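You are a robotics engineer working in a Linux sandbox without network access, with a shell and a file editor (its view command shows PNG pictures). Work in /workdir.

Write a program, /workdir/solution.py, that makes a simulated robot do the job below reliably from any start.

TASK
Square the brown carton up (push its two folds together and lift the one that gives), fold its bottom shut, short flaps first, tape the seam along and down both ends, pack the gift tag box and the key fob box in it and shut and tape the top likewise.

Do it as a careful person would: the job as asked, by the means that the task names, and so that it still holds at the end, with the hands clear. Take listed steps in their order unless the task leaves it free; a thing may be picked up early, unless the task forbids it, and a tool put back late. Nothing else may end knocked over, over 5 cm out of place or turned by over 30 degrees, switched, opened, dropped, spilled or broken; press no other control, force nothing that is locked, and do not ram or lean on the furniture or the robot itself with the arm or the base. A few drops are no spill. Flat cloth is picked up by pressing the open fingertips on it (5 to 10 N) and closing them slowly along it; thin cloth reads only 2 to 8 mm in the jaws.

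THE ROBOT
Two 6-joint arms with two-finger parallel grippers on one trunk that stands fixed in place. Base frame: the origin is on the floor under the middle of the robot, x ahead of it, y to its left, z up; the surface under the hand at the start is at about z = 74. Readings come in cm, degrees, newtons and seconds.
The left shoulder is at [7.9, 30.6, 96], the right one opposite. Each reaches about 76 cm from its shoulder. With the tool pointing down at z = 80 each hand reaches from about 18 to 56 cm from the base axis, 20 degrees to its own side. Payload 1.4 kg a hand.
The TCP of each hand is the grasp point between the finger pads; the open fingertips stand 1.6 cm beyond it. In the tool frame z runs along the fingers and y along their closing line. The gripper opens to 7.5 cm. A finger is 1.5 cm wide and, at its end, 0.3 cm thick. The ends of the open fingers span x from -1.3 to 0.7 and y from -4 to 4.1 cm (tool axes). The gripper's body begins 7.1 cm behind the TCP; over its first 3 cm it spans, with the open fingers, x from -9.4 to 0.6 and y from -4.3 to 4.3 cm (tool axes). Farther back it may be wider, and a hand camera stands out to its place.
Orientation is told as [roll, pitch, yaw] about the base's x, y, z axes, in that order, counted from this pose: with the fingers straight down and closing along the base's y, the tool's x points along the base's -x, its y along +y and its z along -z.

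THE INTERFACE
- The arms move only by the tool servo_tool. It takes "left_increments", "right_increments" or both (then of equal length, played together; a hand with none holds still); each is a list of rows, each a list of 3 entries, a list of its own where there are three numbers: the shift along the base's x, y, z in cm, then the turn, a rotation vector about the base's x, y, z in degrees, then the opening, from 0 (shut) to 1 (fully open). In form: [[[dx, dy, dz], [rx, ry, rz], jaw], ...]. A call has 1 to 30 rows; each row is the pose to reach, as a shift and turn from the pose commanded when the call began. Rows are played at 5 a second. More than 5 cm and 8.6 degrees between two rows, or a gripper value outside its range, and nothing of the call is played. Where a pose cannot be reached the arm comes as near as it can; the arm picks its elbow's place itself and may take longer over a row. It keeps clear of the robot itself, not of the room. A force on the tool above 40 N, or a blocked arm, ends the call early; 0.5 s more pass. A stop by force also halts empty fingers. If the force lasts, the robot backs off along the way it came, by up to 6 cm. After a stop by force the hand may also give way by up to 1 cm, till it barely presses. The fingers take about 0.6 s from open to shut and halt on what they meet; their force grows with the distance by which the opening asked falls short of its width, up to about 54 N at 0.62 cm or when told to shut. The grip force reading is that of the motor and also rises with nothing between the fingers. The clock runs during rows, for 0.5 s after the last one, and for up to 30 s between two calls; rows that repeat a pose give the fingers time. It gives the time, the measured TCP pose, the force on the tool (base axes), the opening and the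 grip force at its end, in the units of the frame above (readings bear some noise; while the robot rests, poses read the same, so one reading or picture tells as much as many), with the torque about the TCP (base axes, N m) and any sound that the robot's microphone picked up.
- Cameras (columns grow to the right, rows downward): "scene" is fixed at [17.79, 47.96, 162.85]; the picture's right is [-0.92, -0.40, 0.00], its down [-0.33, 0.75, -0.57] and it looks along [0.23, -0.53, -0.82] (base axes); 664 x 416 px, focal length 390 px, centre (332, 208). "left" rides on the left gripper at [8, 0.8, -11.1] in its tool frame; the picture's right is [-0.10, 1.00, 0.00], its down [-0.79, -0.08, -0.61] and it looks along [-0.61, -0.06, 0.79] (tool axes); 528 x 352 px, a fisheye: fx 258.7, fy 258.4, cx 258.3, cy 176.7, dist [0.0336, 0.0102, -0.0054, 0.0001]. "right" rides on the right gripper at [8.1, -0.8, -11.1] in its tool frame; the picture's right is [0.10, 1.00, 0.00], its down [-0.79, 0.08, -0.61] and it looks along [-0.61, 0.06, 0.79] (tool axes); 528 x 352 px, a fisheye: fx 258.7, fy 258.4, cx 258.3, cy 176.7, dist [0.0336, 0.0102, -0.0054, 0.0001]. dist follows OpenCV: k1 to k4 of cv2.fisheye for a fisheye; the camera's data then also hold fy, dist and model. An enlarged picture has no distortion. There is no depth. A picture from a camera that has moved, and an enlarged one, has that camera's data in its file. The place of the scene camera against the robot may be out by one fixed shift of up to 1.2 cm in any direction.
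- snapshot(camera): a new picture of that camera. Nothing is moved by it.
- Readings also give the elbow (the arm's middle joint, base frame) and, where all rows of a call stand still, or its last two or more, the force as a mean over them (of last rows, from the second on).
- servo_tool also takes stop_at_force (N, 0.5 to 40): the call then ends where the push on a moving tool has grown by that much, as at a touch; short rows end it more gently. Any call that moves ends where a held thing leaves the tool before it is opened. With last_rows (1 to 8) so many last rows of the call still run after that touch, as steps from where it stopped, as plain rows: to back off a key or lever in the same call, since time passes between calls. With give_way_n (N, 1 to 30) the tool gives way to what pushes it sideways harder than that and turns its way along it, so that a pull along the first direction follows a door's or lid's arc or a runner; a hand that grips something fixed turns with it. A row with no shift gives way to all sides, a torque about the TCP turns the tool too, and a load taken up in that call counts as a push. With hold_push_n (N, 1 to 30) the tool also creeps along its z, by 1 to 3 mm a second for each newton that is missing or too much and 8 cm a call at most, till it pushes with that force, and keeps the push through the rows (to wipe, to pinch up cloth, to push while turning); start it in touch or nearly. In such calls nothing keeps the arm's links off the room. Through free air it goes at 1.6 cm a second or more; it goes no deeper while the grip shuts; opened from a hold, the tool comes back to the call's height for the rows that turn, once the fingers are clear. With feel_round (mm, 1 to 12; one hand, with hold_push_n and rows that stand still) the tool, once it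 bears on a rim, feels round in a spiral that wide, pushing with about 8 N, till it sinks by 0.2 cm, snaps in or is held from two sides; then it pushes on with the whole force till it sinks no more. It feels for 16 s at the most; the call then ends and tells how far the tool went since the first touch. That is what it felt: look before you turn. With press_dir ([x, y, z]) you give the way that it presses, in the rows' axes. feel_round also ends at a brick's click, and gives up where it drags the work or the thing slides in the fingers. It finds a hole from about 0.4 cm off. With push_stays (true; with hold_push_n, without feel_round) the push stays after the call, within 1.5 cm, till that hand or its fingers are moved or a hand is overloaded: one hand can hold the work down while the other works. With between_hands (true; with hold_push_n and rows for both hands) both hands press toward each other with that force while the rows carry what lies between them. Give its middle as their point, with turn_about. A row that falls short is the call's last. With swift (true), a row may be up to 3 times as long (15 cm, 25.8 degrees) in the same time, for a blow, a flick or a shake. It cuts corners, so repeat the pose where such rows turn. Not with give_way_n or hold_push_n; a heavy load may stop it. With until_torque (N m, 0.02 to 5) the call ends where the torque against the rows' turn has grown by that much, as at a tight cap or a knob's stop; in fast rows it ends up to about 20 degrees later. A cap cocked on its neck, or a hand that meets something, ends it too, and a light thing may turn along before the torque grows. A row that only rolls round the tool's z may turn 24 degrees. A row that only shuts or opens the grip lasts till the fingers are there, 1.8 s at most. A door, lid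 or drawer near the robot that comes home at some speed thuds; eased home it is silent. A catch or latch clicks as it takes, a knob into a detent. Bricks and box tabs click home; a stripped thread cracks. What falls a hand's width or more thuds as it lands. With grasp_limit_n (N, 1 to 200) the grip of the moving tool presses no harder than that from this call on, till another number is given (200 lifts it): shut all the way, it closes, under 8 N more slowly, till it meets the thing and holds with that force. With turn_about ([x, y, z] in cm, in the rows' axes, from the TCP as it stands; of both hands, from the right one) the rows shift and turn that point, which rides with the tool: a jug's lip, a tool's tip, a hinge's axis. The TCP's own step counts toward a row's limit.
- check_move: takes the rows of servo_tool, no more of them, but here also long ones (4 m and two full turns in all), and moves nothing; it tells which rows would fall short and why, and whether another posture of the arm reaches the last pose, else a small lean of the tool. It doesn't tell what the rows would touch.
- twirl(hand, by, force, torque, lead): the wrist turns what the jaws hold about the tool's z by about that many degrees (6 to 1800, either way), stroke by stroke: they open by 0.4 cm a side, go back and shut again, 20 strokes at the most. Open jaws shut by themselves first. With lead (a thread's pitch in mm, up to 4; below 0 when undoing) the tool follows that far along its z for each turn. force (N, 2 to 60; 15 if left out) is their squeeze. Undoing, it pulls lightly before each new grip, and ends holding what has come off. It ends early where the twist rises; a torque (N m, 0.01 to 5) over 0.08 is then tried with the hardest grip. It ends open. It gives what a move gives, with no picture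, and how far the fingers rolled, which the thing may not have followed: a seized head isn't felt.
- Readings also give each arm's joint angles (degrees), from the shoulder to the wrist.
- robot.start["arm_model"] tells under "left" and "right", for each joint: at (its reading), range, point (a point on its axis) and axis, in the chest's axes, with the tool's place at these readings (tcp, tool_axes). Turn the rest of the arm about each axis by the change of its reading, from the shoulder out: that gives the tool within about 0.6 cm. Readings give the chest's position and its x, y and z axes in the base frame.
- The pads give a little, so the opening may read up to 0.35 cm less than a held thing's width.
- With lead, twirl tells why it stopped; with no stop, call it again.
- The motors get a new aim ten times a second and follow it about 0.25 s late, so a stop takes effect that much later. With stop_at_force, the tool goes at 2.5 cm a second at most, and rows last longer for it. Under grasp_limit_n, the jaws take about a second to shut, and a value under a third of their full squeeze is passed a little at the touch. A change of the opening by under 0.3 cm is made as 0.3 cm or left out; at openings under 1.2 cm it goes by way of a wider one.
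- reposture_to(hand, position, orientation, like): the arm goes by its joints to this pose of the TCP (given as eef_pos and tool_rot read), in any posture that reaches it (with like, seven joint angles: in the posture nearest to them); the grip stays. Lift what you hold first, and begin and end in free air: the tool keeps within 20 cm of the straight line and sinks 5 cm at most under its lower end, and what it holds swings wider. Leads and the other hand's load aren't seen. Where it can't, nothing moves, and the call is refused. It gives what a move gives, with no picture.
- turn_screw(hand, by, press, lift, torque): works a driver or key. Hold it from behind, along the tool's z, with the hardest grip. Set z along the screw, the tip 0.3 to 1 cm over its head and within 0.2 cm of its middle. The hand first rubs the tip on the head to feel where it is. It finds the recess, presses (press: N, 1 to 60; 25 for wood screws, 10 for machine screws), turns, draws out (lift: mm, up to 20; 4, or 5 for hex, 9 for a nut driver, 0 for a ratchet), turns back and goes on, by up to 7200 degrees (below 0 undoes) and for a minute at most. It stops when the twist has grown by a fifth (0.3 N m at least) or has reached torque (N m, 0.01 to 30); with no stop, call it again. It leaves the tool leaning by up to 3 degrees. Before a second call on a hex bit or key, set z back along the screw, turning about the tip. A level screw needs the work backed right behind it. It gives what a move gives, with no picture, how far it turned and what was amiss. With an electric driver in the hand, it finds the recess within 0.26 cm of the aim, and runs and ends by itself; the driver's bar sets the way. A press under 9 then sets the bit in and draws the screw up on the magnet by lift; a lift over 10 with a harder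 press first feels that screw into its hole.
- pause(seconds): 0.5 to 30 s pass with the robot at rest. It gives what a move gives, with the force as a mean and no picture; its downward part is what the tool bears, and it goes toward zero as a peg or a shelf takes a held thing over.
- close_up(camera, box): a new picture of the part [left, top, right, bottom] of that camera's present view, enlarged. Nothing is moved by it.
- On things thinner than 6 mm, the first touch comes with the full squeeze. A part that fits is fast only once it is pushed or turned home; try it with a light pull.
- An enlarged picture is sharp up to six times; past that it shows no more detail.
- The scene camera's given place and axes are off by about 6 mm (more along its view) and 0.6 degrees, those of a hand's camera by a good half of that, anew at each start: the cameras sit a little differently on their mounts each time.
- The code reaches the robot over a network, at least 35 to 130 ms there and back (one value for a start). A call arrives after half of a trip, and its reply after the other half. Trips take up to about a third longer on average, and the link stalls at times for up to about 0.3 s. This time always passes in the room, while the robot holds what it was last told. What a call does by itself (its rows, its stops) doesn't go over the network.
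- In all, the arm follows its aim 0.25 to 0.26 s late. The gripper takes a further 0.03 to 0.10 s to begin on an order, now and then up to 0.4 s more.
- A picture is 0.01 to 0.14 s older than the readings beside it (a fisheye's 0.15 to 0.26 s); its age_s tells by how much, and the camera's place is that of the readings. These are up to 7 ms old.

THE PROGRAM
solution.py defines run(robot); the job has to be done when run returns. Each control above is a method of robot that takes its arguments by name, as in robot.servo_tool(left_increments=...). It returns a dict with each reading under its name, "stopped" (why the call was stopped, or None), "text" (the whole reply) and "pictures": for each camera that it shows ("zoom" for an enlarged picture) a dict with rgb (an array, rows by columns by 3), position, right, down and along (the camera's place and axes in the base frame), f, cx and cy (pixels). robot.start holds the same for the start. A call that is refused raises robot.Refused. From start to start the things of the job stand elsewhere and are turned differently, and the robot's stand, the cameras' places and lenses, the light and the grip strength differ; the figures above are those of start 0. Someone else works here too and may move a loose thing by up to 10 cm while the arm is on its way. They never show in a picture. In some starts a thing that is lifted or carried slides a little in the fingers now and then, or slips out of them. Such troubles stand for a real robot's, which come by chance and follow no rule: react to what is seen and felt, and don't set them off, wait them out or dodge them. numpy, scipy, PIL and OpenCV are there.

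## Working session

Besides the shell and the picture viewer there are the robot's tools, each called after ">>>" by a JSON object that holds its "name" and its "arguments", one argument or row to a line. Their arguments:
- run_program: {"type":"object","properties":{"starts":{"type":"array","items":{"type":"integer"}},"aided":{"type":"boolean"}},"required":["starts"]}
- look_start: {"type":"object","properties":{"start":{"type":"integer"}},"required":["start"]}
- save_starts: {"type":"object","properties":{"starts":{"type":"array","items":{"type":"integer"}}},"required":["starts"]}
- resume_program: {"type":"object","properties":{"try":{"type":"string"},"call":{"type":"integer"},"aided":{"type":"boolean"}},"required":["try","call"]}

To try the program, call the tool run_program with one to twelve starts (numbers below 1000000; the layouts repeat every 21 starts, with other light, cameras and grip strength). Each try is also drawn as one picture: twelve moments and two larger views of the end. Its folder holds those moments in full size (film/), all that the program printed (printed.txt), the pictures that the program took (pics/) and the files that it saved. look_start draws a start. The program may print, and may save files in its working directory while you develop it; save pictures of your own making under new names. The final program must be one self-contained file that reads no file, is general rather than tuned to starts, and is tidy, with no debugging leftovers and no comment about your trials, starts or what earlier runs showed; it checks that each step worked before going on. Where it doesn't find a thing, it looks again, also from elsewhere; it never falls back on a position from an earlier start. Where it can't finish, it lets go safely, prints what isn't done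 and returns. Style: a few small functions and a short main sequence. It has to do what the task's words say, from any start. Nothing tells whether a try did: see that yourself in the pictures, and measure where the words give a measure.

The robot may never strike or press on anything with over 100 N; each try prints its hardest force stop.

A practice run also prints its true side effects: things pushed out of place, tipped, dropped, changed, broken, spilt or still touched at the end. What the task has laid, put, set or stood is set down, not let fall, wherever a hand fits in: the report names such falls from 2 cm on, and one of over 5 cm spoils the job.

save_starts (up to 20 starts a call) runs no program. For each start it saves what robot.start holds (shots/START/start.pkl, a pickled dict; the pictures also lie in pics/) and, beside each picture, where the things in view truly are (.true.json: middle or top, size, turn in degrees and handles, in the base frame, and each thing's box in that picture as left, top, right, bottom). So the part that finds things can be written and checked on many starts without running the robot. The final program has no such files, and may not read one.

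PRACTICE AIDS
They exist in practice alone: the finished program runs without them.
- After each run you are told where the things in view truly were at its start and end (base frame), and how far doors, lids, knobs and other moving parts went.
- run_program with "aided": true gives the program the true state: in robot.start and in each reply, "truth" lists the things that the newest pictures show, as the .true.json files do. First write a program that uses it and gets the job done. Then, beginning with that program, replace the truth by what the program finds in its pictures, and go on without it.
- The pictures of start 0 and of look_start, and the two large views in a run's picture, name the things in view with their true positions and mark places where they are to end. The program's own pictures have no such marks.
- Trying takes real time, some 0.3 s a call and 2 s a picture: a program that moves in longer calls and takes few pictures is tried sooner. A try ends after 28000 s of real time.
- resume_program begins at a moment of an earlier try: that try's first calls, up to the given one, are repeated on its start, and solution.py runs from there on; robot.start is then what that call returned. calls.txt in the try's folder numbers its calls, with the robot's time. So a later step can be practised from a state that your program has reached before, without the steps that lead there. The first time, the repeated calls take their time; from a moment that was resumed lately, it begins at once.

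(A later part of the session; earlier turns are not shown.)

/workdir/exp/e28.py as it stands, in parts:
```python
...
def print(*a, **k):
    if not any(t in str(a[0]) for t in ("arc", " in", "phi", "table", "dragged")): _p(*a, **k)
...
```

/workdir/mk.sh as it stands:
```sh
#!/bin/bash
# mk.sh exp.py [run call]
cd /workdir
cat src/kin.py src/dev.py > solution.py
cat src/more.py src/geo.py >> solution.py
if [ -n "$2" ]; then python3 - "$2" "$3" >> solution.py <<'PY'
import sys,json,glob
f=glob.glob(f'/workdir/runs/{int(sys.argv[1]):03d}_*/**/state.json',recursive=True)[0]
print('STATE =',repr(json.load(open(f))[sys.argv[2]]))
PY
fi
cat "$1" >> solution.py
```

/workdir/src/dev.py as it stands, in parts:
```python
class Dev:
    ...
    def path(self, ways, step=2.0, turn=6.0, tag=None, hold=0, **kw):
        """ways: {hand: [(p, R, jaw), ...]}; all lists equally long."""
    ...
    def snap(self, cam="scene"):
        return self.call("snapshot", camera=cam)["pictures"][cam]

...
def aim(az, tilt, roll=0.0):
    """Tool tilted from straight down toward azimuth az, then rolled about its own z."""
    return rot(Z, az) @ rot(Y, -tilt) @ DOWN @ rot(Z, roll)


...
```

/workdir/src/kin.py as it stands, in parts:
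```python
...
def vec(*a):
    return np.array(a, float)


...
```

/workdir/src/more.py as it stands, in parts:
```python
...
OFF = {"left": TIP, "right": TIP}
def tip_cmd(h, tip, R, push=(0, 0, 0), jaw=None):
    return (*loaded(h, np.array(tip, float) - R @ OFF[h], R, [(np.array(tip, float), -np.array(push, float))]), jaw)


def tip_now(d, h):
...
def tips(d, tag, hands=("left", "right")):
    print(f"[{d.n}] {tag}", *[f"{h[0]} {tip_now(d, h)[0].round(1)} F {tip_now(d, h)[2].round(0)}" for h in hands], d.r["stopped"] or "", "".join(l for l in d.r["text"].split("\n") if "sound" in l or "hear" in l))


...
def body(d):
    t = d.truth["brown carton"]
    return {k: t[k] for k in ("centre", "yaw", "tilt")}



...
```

>>> {"name": "run_program", "arguments": {
  "starts": [34,55,76],
  "aided": true
}}

```text
start 34: the program ran to its end; ended at 96 s after 38 calls; force stops 0; side effects: carton right is still touched; carton left is still touched; picture: runs/047_start34/film.png
truly, at the start (base frame, cm): brown carton middle [45.3, -11.9, 74.2], turned -90.0 degrees; gift tag box middle [62.5, 8.4, 77.7], turned -69.0 degrees; brown carton inside top [40.9, -11.9, 81.8], turned -90.0 degrees; key fob box middle [48.1, 21.5, 77.0], turned -135.0 degrees; brown carton front bottom flap middle [36.4, -11.9, 74.2], turned to 0.0 degrees (shut 90.0, open 0.0); brown carton left bottom flap middle [36.8, -8.4, 74.8], turned to 0.0 degrees (shut 90.0, open 0.0); brown carton back bottom flap middle [36.4, -26.9, 75.1], turned to 0.0 degrees (shut 90.0, open 0.0); brown carton left wall middle [45.3, -8.4, 74.8], turned to 2.0 degrees (shut 90.0, open 0.0); brown carton back wall middle [45.3, -26.9, 75.1], turned to 178.0 degrees (shut 90.0, open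 0.0); brown carton left top flap middle [53.8, -8.4, 74.8], turned to 0.0 degrees (shut 90.0, open 0.0); brown carton front top flap middle [54.2, -12.0, 74.2], turned to 0.0 degrees (shut 90.0, open 0.0); brown carton back top flap middle [54.2, -27.0, 75.1], turned to 0.0 degrees (shut 90.0, open 0.0)
truly, at the end (base frame, cm): brown carton middle [42.8, -2.0, 76.5], turned -89.0 degrees; gift tag box middle [63.9, 19.5, 77.7], turned -92.0 degrees; brown carton inside top [38.4, -0.5, 84.1], turned -89.0 degrees; key fob box middle [63.1, 30.1, 77.0], turned -91.0 degrees; brown carton right wall middle [43.1, -14.1, 86.4], turned to 68.8 degrees (shut 90.0, open 0.0); brown carton left wall middle [42.7, 7.8, 81.9], turned to 68.8 degrees (shut 90.0, open 0.0); brown carton right bottom flap middle [34.6, -14.2, 86.5], turned to -0.0 degrees (shut 90.0, open 0.0); brown carton left bottom flap middle [34.2, 7.7, 82.0], turned to 0.0 degrees (shut 90.0, open 0.0); brown carton left top flap middle [51.2, 7.8, 81.7], turned to 1.0 degrees (shut 90.0, open 0.0); brown carton right top flap middle [51.6, -14.0, 86.2], turned to -0.0 degrees (shut 90.0, open 0.0); brown carton back wall middle [43.1, -4.3, 91.7], turned to 111.2 degrees (shut 90.0, open 0.0); brown carton back bottom flap middle [34.2, -4.4, 91.9], turned to 0.0 degrees (shut 90.0, open 0.0); brown carton back top flap middle [51.9, -4.2, 91.6], turned to 0.0 degrees (shut 90.0, open 0.0); brown carton front bottom flap middle [33.9, -2.1, 76.8], turned to 1.1 degrees (shut 90.0, open 0.0); brown carton front top flap middle [51.6, -1.9, 76.5], turned to 1.1 degrees (shut 90.0, open 0.0); blue tape gun middle [59.5, -46.9, 76.9], turned -22.0 degrees
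truly, parts that move: brown carton front bottom flap turns from 90 (shut) to 0 (open) degrees: 0 at the start, 0 to 1.1 on the way, 1.1 at the end; brown carton left bottom flap turns from 90 (shut) to 0 (open) degrees: 0 at the start, 0 to 0 on the way, 0 at the end; brown carton back bottom flap turns from 90 (shut) to 0 (open) degrees: 0 at the start, 0 to 0 on the way, 0 at the end; brown carton left wall turns from 90 (shut) to 0 (open) degrees: 2 at the start, 2 to 135 on the way, 68.8 at the end; brown carton back wall turns from 90 (shut) to 0 (open) degrees: 178 at the start, 45 to 178 on the way, 111.2 at the end; brown carton left top flap turns from 90 (shut) to 0 (open) degrees: 0 at the start, 0 to 1 on the way, 1 at the end; brown carton front top flap turns from 90 (shut) to 0 (open) degrees: 0 at the start, 0 to 1.1 on the way, 1.1 at the end; brown carton back top flap turns from 90 (shut) to 0 (open) degrees: 0 at the start, 0 to 0 on the way, 0 at the end
{'centre': [43.3, -1.9, 74.2], 'yaw': -92.0, 'tilt': 0}
2.0
6.0
87.9
135.0
73.4
   [32] carton [43.3 -4.6 81.4] u [-0.08 -1.    0.  ] w [ 1.   -0.08 -0.  ] th 68.2 {} res 0.06 9
[35] grip l [43.8  6.1 82. ] F [-1.  8.  2.] r [ 42.4 -15.5  82. ] F [-2. -7.  2.]  
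   [35] carton [43.4 -4.4 81.9] u [-0.05 -1.   -0.  ] w [ 1.   -0.05 -0.  ] th 87.8 {} res 0.07 9
   [36] carton [43.3 -4.5 82.6] u [-0.05 -1.    0.  ] w [ 1.   -0.05 -0.01] th 87.9 {} res 0.06 9
   [37] carton [43.  -4.1 84.7] u [-0.04 -1.   -0.  ] w [ 0.98 -0.04 -0.18] th 87.6 {} res 0.07 9
   [38] carton [42.9 -3.1 84.1] u [ 0.02 -0.98  0.21] w [ 1.    0.01 -0.02] th 68.8 {} res 0.08 9

start 55: the program crashed; ended at 82 s after 32 calls; force stops 0; side effects: none; picture: runs/047_start55/film.png
truly, at the start (base frame, cm): brown carton middle [45.3, -11.9, 74.2], turned -90.0 degrees; gift tag box middle [62.5, 8.4, 77.7], turned -69.0 degrees; brown carton inside top [40.9, -11.9, 81.8], turned -90.0 degrees; key fob box middle [48.1, 21.5, 77.0], turned -135.0 degrees; brown carton back bottom flap middle [36.4, -26.9, 75.1], turned to 0.0 degrees (shut 90.0, open 0.0); brown carton front bottom flap middle [36.4, -11.9, 74.2], turned to 0.0 degrees (shut 90.0, open 0.0); brown carton left bottom flap middle [36.8, -8.4, 74.8], turned to 0.0 degrees (shut 90.0, open 0.0); brown carton back wall middle [45.3, -26.9, 75.1], turned to 178.0 degrees (shut 90.0, open 0.0); brown carton left wall middle [45.3, -8.4, 74.8], turned to 2.0 degrees (shut 90.0, open 0.0); brown carton back top flap middle [54.2, -27.0, 75.1], turned to 0.0 degrees (shut 90.0, open 0.0); brown carton front top flap middle [54.2, -12.0, 74.2], turned to 0.0 degrees (shut 90.0, open 0.0); brown carton left top flap middle [53.8, -8.4, 74.8], turned to 0.0 degrees (shut 90.0, open 0.0); blue tape gun middle [59.5, -46.9, 76.9], turned -22.0 degrees
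truly, at the end (base frame, cm): brown carton middle [43.4, -4.8, 74.2], turned -90.0 degrees; gift tag box middle [63.9, 19.4, 77.7], turned -91.0 degrees; brown carton inside top [38.9, -4.8, 81.8], turned -90.0 degrees; key fob box middle [62.7, 30.2, 77.0], turned -90.0 degrees; brown carton back wall middle [43.3, -19.8, 75.1], turned to 178.0 degrees (shut 90.0, open 0.0); brown carton left wall middle [43.4, -1.3, 74.8], turned to 2.0 degrees (shut 90.0, open 0.0); brown carton back bottom flap middle [34.4, -19.8, 75.1], turned to 0.0 degrees (shut 90.0, open 0.0); brown carton back top flap middle [52.2, -19.9, 75.1], turned to 0.0 degrees (shut 90.0, open 0.0); brown carton left bottom flap middle [34.9, -1.3, 74.8], turned to 0.0 degrees (shut 90.0, open 0.0); brown carton left top flap middle [51.9, -1.4, 74.8], turned to 0.0 degrees (shut 90.0, open 0.0); brown carton front bottom flap middle [34.5, -4.8, 74.2], turned to 0.1 degrees (shut 90.0, open 0.0); brown carton front top flap middle [52.2, -4.9, 74.2], turned to 0.1 degrees (shut 90.0, open 0.0); blue tape gun middle [59.5, -46.9, 76.9], turned -22.0 degrees; yellow t-shirt middle [85.4, 22.3, 76.2], its own corners (two of the hem, then the upper outer ends) [[80.3, 20.0, 74.3], [85.8, 22.9, 74.2], [88.6, 16.1, 74.1], [81.0, 33.8, 74.1]], the middle of its top edge [89.9, 25.8, 74.2], 22% lying open; leaflet middle [86.3, -10.6, 87.3], turned -100.0 degrees
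truly, parts that move: brown carton back bottom flap turns from 90 (shut) to 0 (open) degrees: 0 at the start, 0 to 0 on the way, 0 at the end; brown carton front bottom flap turns from 90 (shut) to 0 (open) degrees: 0 at the start, 0 to 0.1 on the way, 0.1 at the end; brown carton left bottom flap turns from 90 (shut) to 0 (open) degrees: 0 at the start, 0 to 0 on the way, 0 at the end; brown carton back wall turns from 90 (shut) to 0 (open) degrees: 178 at the start, 174.1 to 178 on the way, 178 at the end; brown carton left wall turns from 90 (shut) to 0 (open) degrees: 2 at the start, 2 to 5.9 on the way, 2 at the end; brown carton back top flap turns from 90 (shut) to 0 (open) degrees: 0 at the start, 0 to 0 on the way, 0 at the end; brown carton front top flap turns from 90 (shut) to 0 (open) degrees: 0 at the start, 0 to 0.1 on the way, 0.1 at the end; brown carton left top flap turns from 90 (shut) to 0 (open) degrees: 0 at the start, 0 to 0 on the way, 0 at the end
{'centre': [43.5, -3.6, 74.2], 'yaw': -90.0, 'tilt': 0}
2.0
5.9
2.0
2.0
2.0
   [32] carton [ 43.3 -12.3  74.6] u [-0.01 -1.    0.  ] w [ 1.   -0.01 -0.  ] th 2.0 {} res 0.05 9
Traceback (most recent call last):
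  File "solution.py", line 580, in run
    d.path(both(c + Z * 2, Q, 0, gap=4)); d.path(both(c, Q, 0, gap=2), step=1)
           ~~~~^^^^^^^^^^^^^^^^^^^^^^^^
  File "solution.py", line 577, in <lambda>
    both = lambda *a, **k: {h: [squeeze_pose(h, *a, cone0=33, ang=24, **k)] for h in ("left", "right")}
                                ~~~~~~~~~~~~^^^^^^^^^^^^^^^^^^^^^^^^^^^^^^
  File "solution.py", line 478, in squeeze_pose
    return (*loaded(h, tip - R @ vec(-0.6, 0, 1.6), R, [(tip, y * F)]), jaw)
             ~~~~~~^^^^^^^^^^^^^^^^^^^^^^^^^^^^^^^^^^^^^^^^^^^^^^^^^^^
  File "solution.py", line 340, in loaded
    assert np.all(qc > LIMITS[:, 0]) and np.all(qc < LIMITS[:, 1]), ("limit", qc)
           ^^^^^^^^^^^^^^^^^^^^^^^^^^^^^^^^^^^^^^^^^^^^^^^^^^^^^^^
AssertionError: ('limit', array([ -24.44,   50.76,  118.76,   26.16,  -76.7 , -165.41]))

start 76: the program ran to its end; ended at 93 s after 36 calls; force stops 0; side effects: carton right is still touched; carton left is still touched; carton right bottom is still touched; picture: runs/047_start76/film.png
truly, at the start (base frame, cm): brown carton middle [45.3, -11.9, 74.2], turned -90.0 degrees; gift tag box middle [62.5, 8.4, 77.7], turned -69.0 degrees; brown carton inside top [40.9, -11.9, 81.8], turned -90.0 degrees; key fob box middle [48.1, 21.5, 77.0], turned -135.0 degrees; brown carton front bottom flap middle [36.4, -11.9, 74.2], turned to 0.0 degrees (shut 90.0, open 0.0); brown carton left bottom flap middle [36.8, -8.4, 74.8], turned to 0.0 degrees (shut 90.0, open 0.0); brown carton back bottom flap middle [36.4, -26.9, 75.1], turned to 0.0 degrees (shut 90.0, open 0.0); brown carton right bottom flap middle [36.8, -30.4, 74.4], turned to -0.0 degrees (shut 90.0, open 0.0); brown carton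 left wall middle [45.3, -8.4, 74.8], turned to 2.0 degrees (shut 90.0, open 0.0); brown carton back wall middle [45.3, -26.9, 75.1], turned to 178.0 degrees (shut 90.0, open 0.0); brown carton right wall middle [45.3, -30.5, 74.4], turned to 2.0 degrees (shut 90.0, open 0.0); brown carton left top flap middle [53.8, -8.4, 74.8], turned to 0.0 degrees (shut 90.0, open 0.0); brown carton front top flap middle [54.2, -12.0, 74.2], turned to 0.0 degrees (shut 90.0, open 0.0); brown carton back top flap middle [54.2, -27.0, 75.1], turned to 0.0 degrees (shut 90.0, open 0.0)
truly, at the end (base frame, cm): brown carton middle [44.0, -0.2, 76.3], turned -87.0 degrees; gift tag box middle [63.9, 19.5, 77.7], turned -91.0 degrees; brown carton inside top [39.5, 1.1, 83.9], turned -87.0 degrees; key fob box middle [63.0, 30.1, 77.0], turned -91.0 degrees; brown carton left wall middle [43.6, 7.8, 81.3], turned to 55.4 degrees (shut 90.0, open 0.0); brown carton right wall middle [44.7, -14.1, 85.5], turned to 55.3 degrees (shut 90.0, open 0.0); brown carton right bottom flap middle [36.2, -14.4, 85.5], turned to 1.4 degrees (shut 90.0, open 0.0); brown carton left bottom flap middle [35.2, 7.4, 81.3], turned to 0.0 degrees (shut 90.0, open 0.0); brown carton left top flap middle [52.1, 8.2, 81.3], turned to 0.0 degrees (shut 90.0, open 0.0); brown carton right top flap middle [53.1, -13.7, 85.5], turned to -0.0 degrees (shut 90.0, open 0.0); brown carton back wall middle [44.3, -6.1, 90.5], turned to 124.7 degrees (shut 90.0, open 0.0); brown carton back bottom flap middle [35.4, -6.5, 90.5], turned to 0.0 degrees (shut 90.0, open 0.0); brown carton front bottom flap middle [35.1, -0.6, 76.3], turned to 0.1 degrees (shut 90.0, open 0.0); brown carton front top flap middle [52.9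, 0.2, 76.3], turned to 0.1 degrees (shut 90.0, open 0.0); brown carton back top flap middle [53.2, -5.7, 90.5], turned to 0.0 degrees (shut 90.0, open 0.0); blue tape gun middle [59.5, -46.9, 76.9], turned -22.0 degrees
truly, parts that move: brown carton front bottom flap turns from 90 (shut) to 0 (open) degrees: 0 at the start, 0 to 0.1 on the way, 0.1 at the end; brown carton left bottom flap turns from 90 (shut) to 0 (open) degrees: 0 at the start, 0 to 0 on the way, 0 at the end; brown carton back bottom flap turns from 90 (shut) to 0 (open) degrees: 0 at the start, 0 to 0 on the way, 0 at the end; brown carton right bottom flap turns from 90 (shut) to 0 (open) degrees: -0 at the start, -0 to 1.7 on the way, 1.4 at the end; brown carton left wall turns from 90 (shut) to 0 (open) degrees: 2 at the start, 2 to 135 on the way, 55.4 at the end; brown carton back wall turns from 90 (shut) to 0 (open) degrees: 178 at the start, 45 to 178 on the way, 124.7 at the end; brown carton right wall turns from 90 (shut) to 0 (open) degrees: 2 at the start, 2 to 135 on the way, 55.3 at the end; brown carton left top flap turns from 90 (shut) to 0 (open) degrees: 0 at the start, 0 to 0 on the way, 0 at the end
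{'centre': [42.8, -0.5, 74.2], 'yaw': -89.0, 'tilt': 0}
2.0
6.9
87.7
135.0
74.0
   [32] carton [42.6 -3.2 81.3] u [-0.03 -1.   -0.  ] w [ 1.   -0.03  0.  ] th 68.2 {} res 0.07 12
[35] grip l [43.3  7.7 83.4] F [-3. 10.  4.] r [ 41.8 -14.3  81.3] F [-3. -9.  1.]  
   [35] carton [44.3 -3.2 82.3] u [-0.   -0.99  0.12] w [ 1. -0.  0.] th 53.2 {} res 0.08 12
   [36] carton [44.2 -3.1 83.4] u [ 0.05 -0.98  0.2 ] w [ 1.    0.05 -0.  ] th 55.3 {} res 0.07 12
```

```bash
cd /workdir; cat > exp/e29.py <<'EOF'
SID = 13
def run(robot):
    d = Dev(robot)
    d.snap()
    q = vec(42.7, -20, 75.1); R = aim(60, 15)
    d.path({"right": [tip_cmd("right", q + Z * 5, R, jaw=0), tip_cmd("right", q + Z * 1, R), tip_cmd("right", q, R, -Z * 20)]}); tips(d, "pin", ["right"])
    h = "left"
    for name, R, jaw in (("shut", aim(0, 22), 0), ("open", aim(0, 22), .8)):
        OFF[h] = vec(-.7, 0, 1.6)
        for p, e, n in ((vec(37, 3.3, 74.5), X, 9),):
            d.path({h: [tip_cmd(h, p + Z * 5, R, jaw=jaw)]}, hold=2)
            d.path({h: [tip_cmd(h, p + Z * .5, R), tip_cmd(h, p, R, -Z * 6)]}, step=0.7); tips(d, name, [h])
            for k in range(1, n):
                d.path({h: [tip_cmd(h, p + e * k * 1.5, R, -Z * 6)]}, step=0.5); tips(d, f"  {(p + e * k * 1.5)[:2]}", [h])
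            d.path({h: [tip_cmd(h, tip_now(d, h)[0] + Z * 4, R)]})
    print(body(d))
EOF
./mk.sh exp/e29.py 43 16
```

```text
(no output)
```

>>> {"name": "resume_program", "arguments": {
  "try": "runs/043_start13",
  "call": 16,
  "aided": true
}}

```text
start 13: the program ran to its end; ended at 83 s after 24 calls; force stops 0; side effects: carton back is still touched; picture: runs/048_start13/film.png
truly, at the start (base frame, cm): brown carton middle [45.3, -11.9, 74.2], turned -90.0 degrees; gift tag box middle [62.5, 8.4, 77.7], turned -69.0 degrees; brown carton inside top [40.9, -11.9, 81.8], turned -90.0 degrees; key fob box middle [48.1, 21.5, 77.0], turned -135.0 degrees; brown carton back bottom flap middle [36.4, -26.9, 75.1], turned to 0.0 degrees (shut 90.0, open 0.0); brown carton back wall middle [45.3, -26.9, 75.1], turned to 178.0 degrees (shut 90.0, open 0.0); brown carton back top flap middle [54.2, -27.0, 75.1], turned to 0.0 degrees (shut 90.0, open 0.0); blue tape gun middle [59.5, -46.9, 76.9], turned -22.0 degrees
truly, at the end (base frame, cm): brown carton middle [51.1, -5.4, 74.6], turned -125.0 degrees; gift tag box middle [64.8, 18.5, 77.7], turned -91.0 degrees; brown carton inside top [47.3, -3.0, 82.2], turned -125.0 degrees; key fob box middle [62.5, 29.4, 77.0], turned -91.0 degrees; brown carton right wall middle [40.4, -20.5, 74.2], turned to 2.0 degrees (shut 90.0, open 0.0); brown carton back wall middle [42.4, -17.6, 74.9], turned to 178.0 degrees (shut 90.0, open 0.0); brown carton left bottom flap middle [46.2, 2.4, 75.3], turned to 0.4 degrees (shut 90.0, open 0.0); brown carton front bottom flap middle [43.9, -0.2, 74.6], turned to -0.1 degrees (shut 90.0, open 0.0); brown carton right bottom flap middle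 [33.5, -15.5, 74.2], turned to 0.2 degrees (shut 90.0, open 0.0); brown carton back bottom flap middle [35.2, -12.5, 74.9], turned to 0.0 degrees (shut 90.0, open 0.0); brown carton right top flap middle [47.3, -25.4, 74.2], turned to 0.0 degrees (shut 90.0, open 0.0); brown carton back top flap middle [49.6, -22.8, 74.9], turned to 0.0 degrees (shut 90.0, open 0.0); brown carton left wall middle [53.1, -2.5, 75.3], turned to 2.0 degrees (shut 90.0, open 0.0); brown carton left top flap middle [60.0, -7.5, 75.3], turned to 0.0 degrees (shut 90.0, open 0.0); brown carton front top flap middle [58.3, -10.5, 74.6], turned to 0.1 degrees (shut 90.0, open 0.0); blue tape gun middle [59.5, -46.9, 76.9], turned -22.0 degrees
truly, parts that move: brown carton back bottom flap turns from 90 (shut) to 0 (open) degrees: 0 at the start, 0 to 0 on the way, 0 at the end; brown carton back wall turns from 90 (shut) to 0 (open) degrees: 178 at the start, 178 to 178 on the way, 178 at the end; brown carton back top flap turns from 90 (shut) to 0 (open) degrees: 0 at the start, 0 to 0 on the way, 0 at the end; brown carton left wall turns from 90 (shut) to 0 (open) degrees: 2 at the start, 2 to 2 on the way, 2 at the end; brown carton left top flap turns from 90 (shut) to 0 (open) degrees: 0 at the start, 0 to 0 on the way, 0 at the end; brown carton left bottom flap turns from 90 (shut) to 0 (open) degrees: 0 at the start, 0 to 0.7 on the way, 0.4 at the end; brown carton front top flap turns from 90 (shut) to 0 (open) degrees: 0 at the start, 0 to 0.1 on the way, 0.1 at the end; brown carton front bottom flap turns from 90 (shut) to 0 (open) degrees: 0 at the start, -0.2 to 0 on the way, -0.1 at the end
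[18] pin r [ 41.2 -20.5  74.8] F [-0. -0. 20.]  
[20] shut l [37.   3.2 75.5] F [-2.  1. 12.]  
[21]   [38.5  3.3] l [37.2  3.3 75.4] F [-4.  1. 14.]  
[22]   [40.   3.3] l [37.5  3.3 75.3] F [-6.  1. 15.]  
[23]   [41.5  3.3] l [38.8  3.4 75.3] F [-6.  1. 15.]  
[24]   [43.   3.3] l [39.9  3.5 75.3] F [-6.  1. 15.]  
[25]   [44.5  3.3] l [41.1  3.4 75.3] F [-6.  0. 15.]  
[26]   [46.   3.3] l [42.2  3.3 75.2] F [-7.  0. 14.]  
[27]   [47.5  3.3] l [43.3  3.1 75.1] F [-7.  0. 14.]  
[28]   [49.   3.3] l [44.7  2.9 75.1] F [-7. -0. 13.]  
[31] open l [36.9  3.2 75.4] F [-2.  1. 11.]  
[32]   [38.5  3.3] l [37.2  3.4 75.3] F [-4.  1. 13.]  
[33]   [40.   3.3] l [37.3  3.4 75.2] F [-6.  0. 14.]  
[34]   [41.5  3.3] l [37.4  3.4 75.2] F [-7. -0. 15.]  
[35]   [43.   3.3] l [37.6  3.4 75.1] F [-9. -0. 17.]  
[36]   [44.5  3.3] l [37.7  3.4 75. ] F [-10.  -1.  17.]  
[37]   [46.   3.3] l [38.5  3.5 74.9] F [-10.  -1.  17.]  
[38]   [47.5  3.3] l [40.3  3.4 74.9] F [-10.  -1.  16.]  
[39]   [49.   3.3] l [41.7  3.3 74.9] F [-10.  -1.  16.]  
{'centre': [51.1, -5.4, 74.6], 'yaw': -125.0, 'tilt': 2}
```

```bash
cd /workdir; ls; ls exp runs | head -120; cat mk.sh last.sh
```

```text
exp
fit2.py
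fit3.py
fitcam.py
last.sh
mk.sh
mont.py
pic.py
pics
runs
shots
solution.py
src
start0
td.py
tmp
exp:
e1.py
e10.py
e11.py
e12.py
e13.py
e14.py
e15.py
e16.py
e17.py
e18.py
e19.py
e2.py
e20.py
e21.py
e22.py
e23.py
e24.py
e25.py
e26.py
e27.py
e28.py
e29.py
e3.py
e4.py
e5.py
e6.py
e7.py
e8.py
e9.py

runs:
002_start1
003_start1
004_start1
005_start6
006_start16
007_start16
008_start13
008_start6
009_start6
010_start6
011_start6
012_start6
013_start6
014_start6
015_start6
016_start6
017_start6
018_start6
019_start6
020_start6
021_start6
022_start6
023_start6
024_start6
025_start6
026_start6
027_start6
028_start6
029_start6
030_start6
031_start6
032_start6
033_start6
034_start6
035_start6
036_start6
037_start13
038_start13
039_start13
040_start13
041_start13
042_start13
043_start13
044_start13
045_start13
046_start13
047_start34
047_start55
047_start76
048_start13
#!/bin/bash
# mk.sh exp.py [run call]
cd /workdir
cat src/kin.py src/dev.py > solution.py
cat src/more.py src/geo.py >> solution.py
if [ -n "$2" ]; then python3 - "$2" "$3" >> solution.py <<'PY'
import sys,json,glob
f=glob.glob(f'/workdir/runs/{int(sys.argv[1]):03d}_*/**/state.json',recursive=True)[0]
print('STATE =',repr(json.load(open(f))[sys.argv[2]]))
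PY
fi
cat "$1" >> solution.py
#!/bin/bash
# last.sh N cols scale : montage of last N pics of the newest run
cd /workdir; r=$(ls -d runs/* | tail -1); python3 mont.py tmp/m.png ${2:-3} ${3:-1} $(ls $r/pics/*.png | tail -$1)
```

```bash
cd /workdir; cat src/kin.py src/dev.py
```

```text
import numpy as np
import cv2
from scipy.spatial.transform import Rotation as Rot
np.set_printoptions(precision=2, suppress=True, linewidth=160)

DOWN = np.diag([-1.0, 1.0, -1.0])
X, Y, Z = np.eye(3)


def vec(*a):
    return np.array(a, float)


def unit(v):
    return np.asarray(v, float) / np.linalg.norm(v)


def rot(axis, deg):
    return Rot.from_rotvec(unit(axis) * np.radians(deg)).as_matrix()


def rotvec(R):
    return Rot.from_matrix(R).as_rotvec(degrees=True)


def from_rotvec(v):
    return Rot.from_rotvec(v, degrees=True).as_matrix()


def from_rpy(rpy):
    return Rot.from_euler("xyz", rpy, degrees=True).as_matrix() @ DOWN


def to_rpy(R):
    return Rot.from_matrix(R @ DOWN.T).as_euler("xyz", degrees=True)


def tool_axes(z, x=None, y=None):
    z = unit(z)
    if x is None:
        x = np.cross(y, z)
    x = unit(x - z * (z @ x))
    return np.column_stack([x, np.cross(z, x), z])


LIMITS = np.array([[-148, 148], [-88, 118], [2, 175], [-88, 88], [-88, 88], [-118, 118]], float)


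def base_of(hand):
    return vec(6, 30 if hand == "left" else -30, 96)


def joints_of(hand, reading):
    a = reading
    s = -1 if hand == "left" else 1
    return vec(s * a[0], a[1], a[3], a[4], s * (a[5] - 90), s * a[6])


def reading_of(hand, q):
    s = -1 if hand == "left" else 1
    return [s * q[0], q[1], 0.0, q[2], q[3], 90 + s * q[4], s * q[5]]


def fk(hand, q):
    R = rot(Z, q[0]); p = base_of(hand) + R @ vec(2, 0, 0); pts = [p]
    R = R @ rot(Y, q[1]); p = p + R @ vec(0, 0, 26.4); pts.append(p)
    R = R @ rot(Y, q[2] - 90); p = p + R @ vec(24.5, 0, 6); pts.append(p)
    R = R @ rot(Y, q[3]); p = p + R @ vec(7.4, 0, 0); pts.append(p)
    R = R @ rot(Z, -q[4]) @ rot(X, q[5]) @ np.array([[0, 0, 1], [0, 1, 0], [-1, 0, 0.]])
    p = p + R @ vec(4.4, 0, 16.63); pts.append(p)
    return p, R, np.array(pts)


def ik(hand, p, R):
    """Joint angles for a tool pose, or None when it is out of the arm's length."""
    w = p - R @ vec(4.4, 0, 16.63) - base_of(hand)
    q1 = np.degrees(np.arctan2(w[1], w[0]))
    A = rot(Z, -q1)
    z, w = A @ R[:, 2], A @ w
    q5 = -np.degrees(np.arcsin(np.clip(z[1], -1, 1)))
    pitch = np.degrees(np.arctan2(-z[2], z[0]))
    B = rot(Y, pitch) @ rot(Z, -q5)
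    y = B.T @ A @ R[:, 1]
    q6 = np.degrees(np.arctan2(y[2], y[1]))
    j = w - rot(Y, pitch) @ vec(7.4, 0, 0) - vec(2, 0, 0)
    d, a, b = np.hypot(j[0], j[2]), 26.4, np.hypot(24.5, 6)
    if not abs(a - b) < d < a + b:
        return None
    q2 = np.degrees(np.arctan2(j[0], j[2]) - np.arccos((a * a + d * d - b * b) / (2 * a * d)))
    q3 = np.degrees(np.pi - np.arccos((a * a + b * b - d * d) / (2 * a * b)) + np.arctan2(6, 24.5))
    q4 = (pitch - q2 - q3 + 90 + 180) % 360 - 180
    return vec(q1, q2, q3, q4, q5, q6)


def margin(hand, p, R):
    q = ik(hand, p, R)
    if q is None:
        return -99.0
    return float(min((q - LIMITS[:, 0]).min(), (LIMITS[:, 1] - q).min(), q[2] - 13.8 - 10))


def project(cam, pts):
    d = np.asarray(pts, float) - cam["position"]
    x, y, z = d @ cam["right"], d @ cam["down"], d @ cam["along"]
    if cam.get("model") == "fisheye":
        r = np.hypot(x, y) + 1e-9
        t = np.arctan2(r, z)
        k = cam["dist"]
        s = t * (1 + t**2 * (k[0] + t**2 * (k[1] + t**2 * (k[2] + t**2 * k[3])))) / r
    else:
        s = 1 / np.maximum(z, 1e-3)
    return np.stack([cam["cx"] + cam["f"] * x * s, cam["cy"] + cam.get("fy", cam["f"]) * y * s], -1)


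def rays(cam, px):
    px = np.asarray(px, float)
    x, y = (px[..., 0] - cam["cx"]) / cam["f"], (px[..., 1] - cam["cy"]) / cam.get("fy", cam["f"])
    z = np.ones_like(x)
    if cam.get("model") == "fisheye":
        r = np.hypot(x, y) + 1e-9
        k, t = cam["dist"], r
        for _ in range(8):
            t = r / (1 + t**2 * (k[0] + t**2 * (k[1] + t**2 * (k[2] + t**2 * k[3]))))
        x, y, z = x * np.sin(t) / r, y * np.sin(t) / r, np.cos(t)
    d = x[..., None] * cam["right"] + y[..., None] * cam["down"] + z[..., None] * cam["along"]
    return d / np.linalg.norm(d, axis=-1, keepdims=True)


def on_plane(cam, px, height):
    d = rays(cam, px)
    return cam["position"] + d * ((height - cam["position"][2]) / d[..., 2])[..., None]


class Dev:
    def __init__(self, robot):
        self.robot = robot
        self.n = 0
        self.take(robot.start)
        self.cmd = {h: (self.p[h].copy(), self.R[h].copy()) for h in ("left", "right")}
        self.jaw = {h: (1.0 if self.r[h + "_finger_gap"] > 7.3 else 0.0) for h in ("left", "right")}
        self.mem = {}
        self.log = {}
        if "STATE" in globals():
            self.n = STATE["n"]
            self.cmd = {h: (np.array(v[0]), np.array(v[1])) for h, v in STATE["cmd"].items()}
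            self.jaw = STATE["jaw"]
            self.mem = STATE["mem"]
            self.truth = {**STATE["truth"], **getattr(self, "truth", {})}

    def save(self):
        import json
        self.log[self.n] = json.loads(json.dumps({"n": self.n, "cmd": self.cmd, "jaw": self.jaw, "mem": self.mem, "truth": getattr(self, "truth", {}),
              "p": self.p, "R": self.R}, default=lambda a: a.tolist()))
        json.dump(self.log, open("state.json", "w"))

    def take(self, r):
        if "left_eef_pos" in r:
            self.r = r
            self.p = {h: np.array(r[h + "_eef_pos"], float) for h in ("left", "right")}
            self.R = {h: from_rpy(r[h + "_tool_rot"]) for h in ("left", "right")}
        if r.get("truth"):
            self.seen = {t["name"]: t for t in r["truth"]}
            self.truth = {**getattr(self, "truth", {}), **self.seen}
        return r

    def call(self, name, **kw):
        self.n += 1
        r = self.take(getattr(self.robot, name)(**kw))
        self.save()
        return r

    def show(self, tag, hands=("left", "right")):
        for h in hands:
            r = self.r
            print(f"[{self.n}] {tag} {h[0]} p", self.p[h], "rpy", to_rpy(self.R[h]), "err", self.p[h] - self.cmd[h][0], rotvec(self.R[h] @ self.cmd[h][1].T).round(1),
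                  "F", r[h + "_force"], "T", r[h + "_ft_torque"], "gap", r[h + "_finger_gap"], r[h + "_grip_force"], r["stopped"] or "")

    def path(self, ways, step=2.0, turn=6.0, tag=None, hold=0, **kw):
        """ways: {hand: [(p, R, jaw), ...]}; all lists equally long."""
        hands = list(ways)
        rows = {h: [] for h in hands}
        cur = {h: (*self.cmd[h], self.jaw[h]) for h in hands}
        for k in range(len(ways[hands[0]])):
            nxt = {}
            for h in hands:
                w = list(ways[h][k]) + [None] * 2
                nxt[h] = tuple(cur[h][i] if w[i] is None else w[i] for i in range(3))
            n = max(max(np.linalg.norm(nxt[h][0] - cur[h][0]) / step, np.linalg.norm(rotvec(nxt[h][1] @ cur[h][1].T)) / turn) for h in hands)
            n = max(1, int(np.ceil(n - 1e-6)))
            for h in hands:
                w = rotvec(nxt[h][1] @ cur[h][1].T)
                for i in range(1, n + 1):
                    rows[h].append((cur[h][0] + (nxt[h][0] - cur[h][0]) * i / n, from_rotvec(w * i / n) @ cur[h][1], nxt[h][2]))
            cur = nxt
        for h in hands:
            rows[h] += [rows[h][-1]] * hold
        r = None
        while rows[hands[0]]:
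            args = {}
            m = 0
            while m < min(30, len(rows[hands[0]])) and all(np.linalg.norm(rotvec(rows[h][m][1] @ self.cmd[h][1].T)) < 170 for h in hands):
                m += 1
            for h in hands:
                p0, R0 = self.cmd[h]
                part, rows[h] = rows[h][:m], rows[h][m:]
                args[h + "_increments"] = [[(p - p0).tolist(), rotvec(R @ R0.T).tolist(), float(j)] for p, R, j in part]
                self.cmd[h], self.jaw[h] = (part[-1][0].copy(), part[-1][1].copy()), part[-1][2]
            r = self.call("servo_tool", **args, **kw)
            if "short" in r["text"].split("truth")[0]:
                print("SHORT", self.n, [l for l in r["text"].split("\n") if "short" in l][:2])
                raise SystemExit
            if r["stopped"]:
                for h in hands:
                    self.cmd[h] = (self.p[h].copy(), self.R[h].copy())
                self.save()
                break
        if tag:
            self.show(tag, hands)
        return r

    def go(self, h, p=None, R=None, jaw=None, **kw):
        return self.path({h: [(None if p is None else np.array(p, float), R, jaw)]}, **kw)

    def rel(self, h, d, w=None, jaw=None, **kw):
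        return self.go(h, self.cmd[h][0] + np.array(d, float), None if w is None else from_rotvec(w) @ self.cmd[h][1], jaw, **kw)

    def snap(self, cam="scene"):
        return self.call("snapshot", camera=cam)["pictures"][cam]

    def zoom(self, cam, box):
        return self.call("close_up", camera=cam, box=[int(b) for b in box])["pictures"]["zoom"]

    def zoom_at(self, pts, cam, name="scene", pad=5):
        px = project(cam, np.array(pts, float))
        lo, hi = px.min(0) - pad, px.max(0) + pad
        H, W = cam["rgb"].shape[:2]
        return self.zoom(name, [max(0, lo[0]), max(0, lo[1]), min(W, hi[0]), min(H, hi[1])])

    def tell(self, *keys):
        for n, t in self.seen.items():
            if not keys or any(k in n for k in keys):
                print("     ", n.replace("brown carton", "C"), {k: v for k, v in t.items() if k in ("centre", "top", "yaw", "tilt", "now", "pivot", "axis", "handles", "foot_top_z") or k not in ("name", "size", "moves", "shut_open", "box")})


def cube(c, r):
    r = np.ones(3) * r
    return [np.array(c) + r * vec(a, b, d) for a in (-1, 1) for b in (-1, 1) for d in (-1, 1)]


def aim(az, tilt, roll=0.0):
    """Tool tilted from straight down toward azimuth az, then rolled about its own z."""
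    return rot(Z, az) @ rot(Y, -tilt) @ DOWN @ rot(Z, roll)


def tcp_for(tip, R):
    return np.array(tip, float) - R @ vec(-0.3, 0, 1.6)


def angles(d):
    return {"".join(w[0] for w in n.split()[2:]).upper(): t["now"] for n, t in sorted(d.seen.items()) if "now" in t}
```

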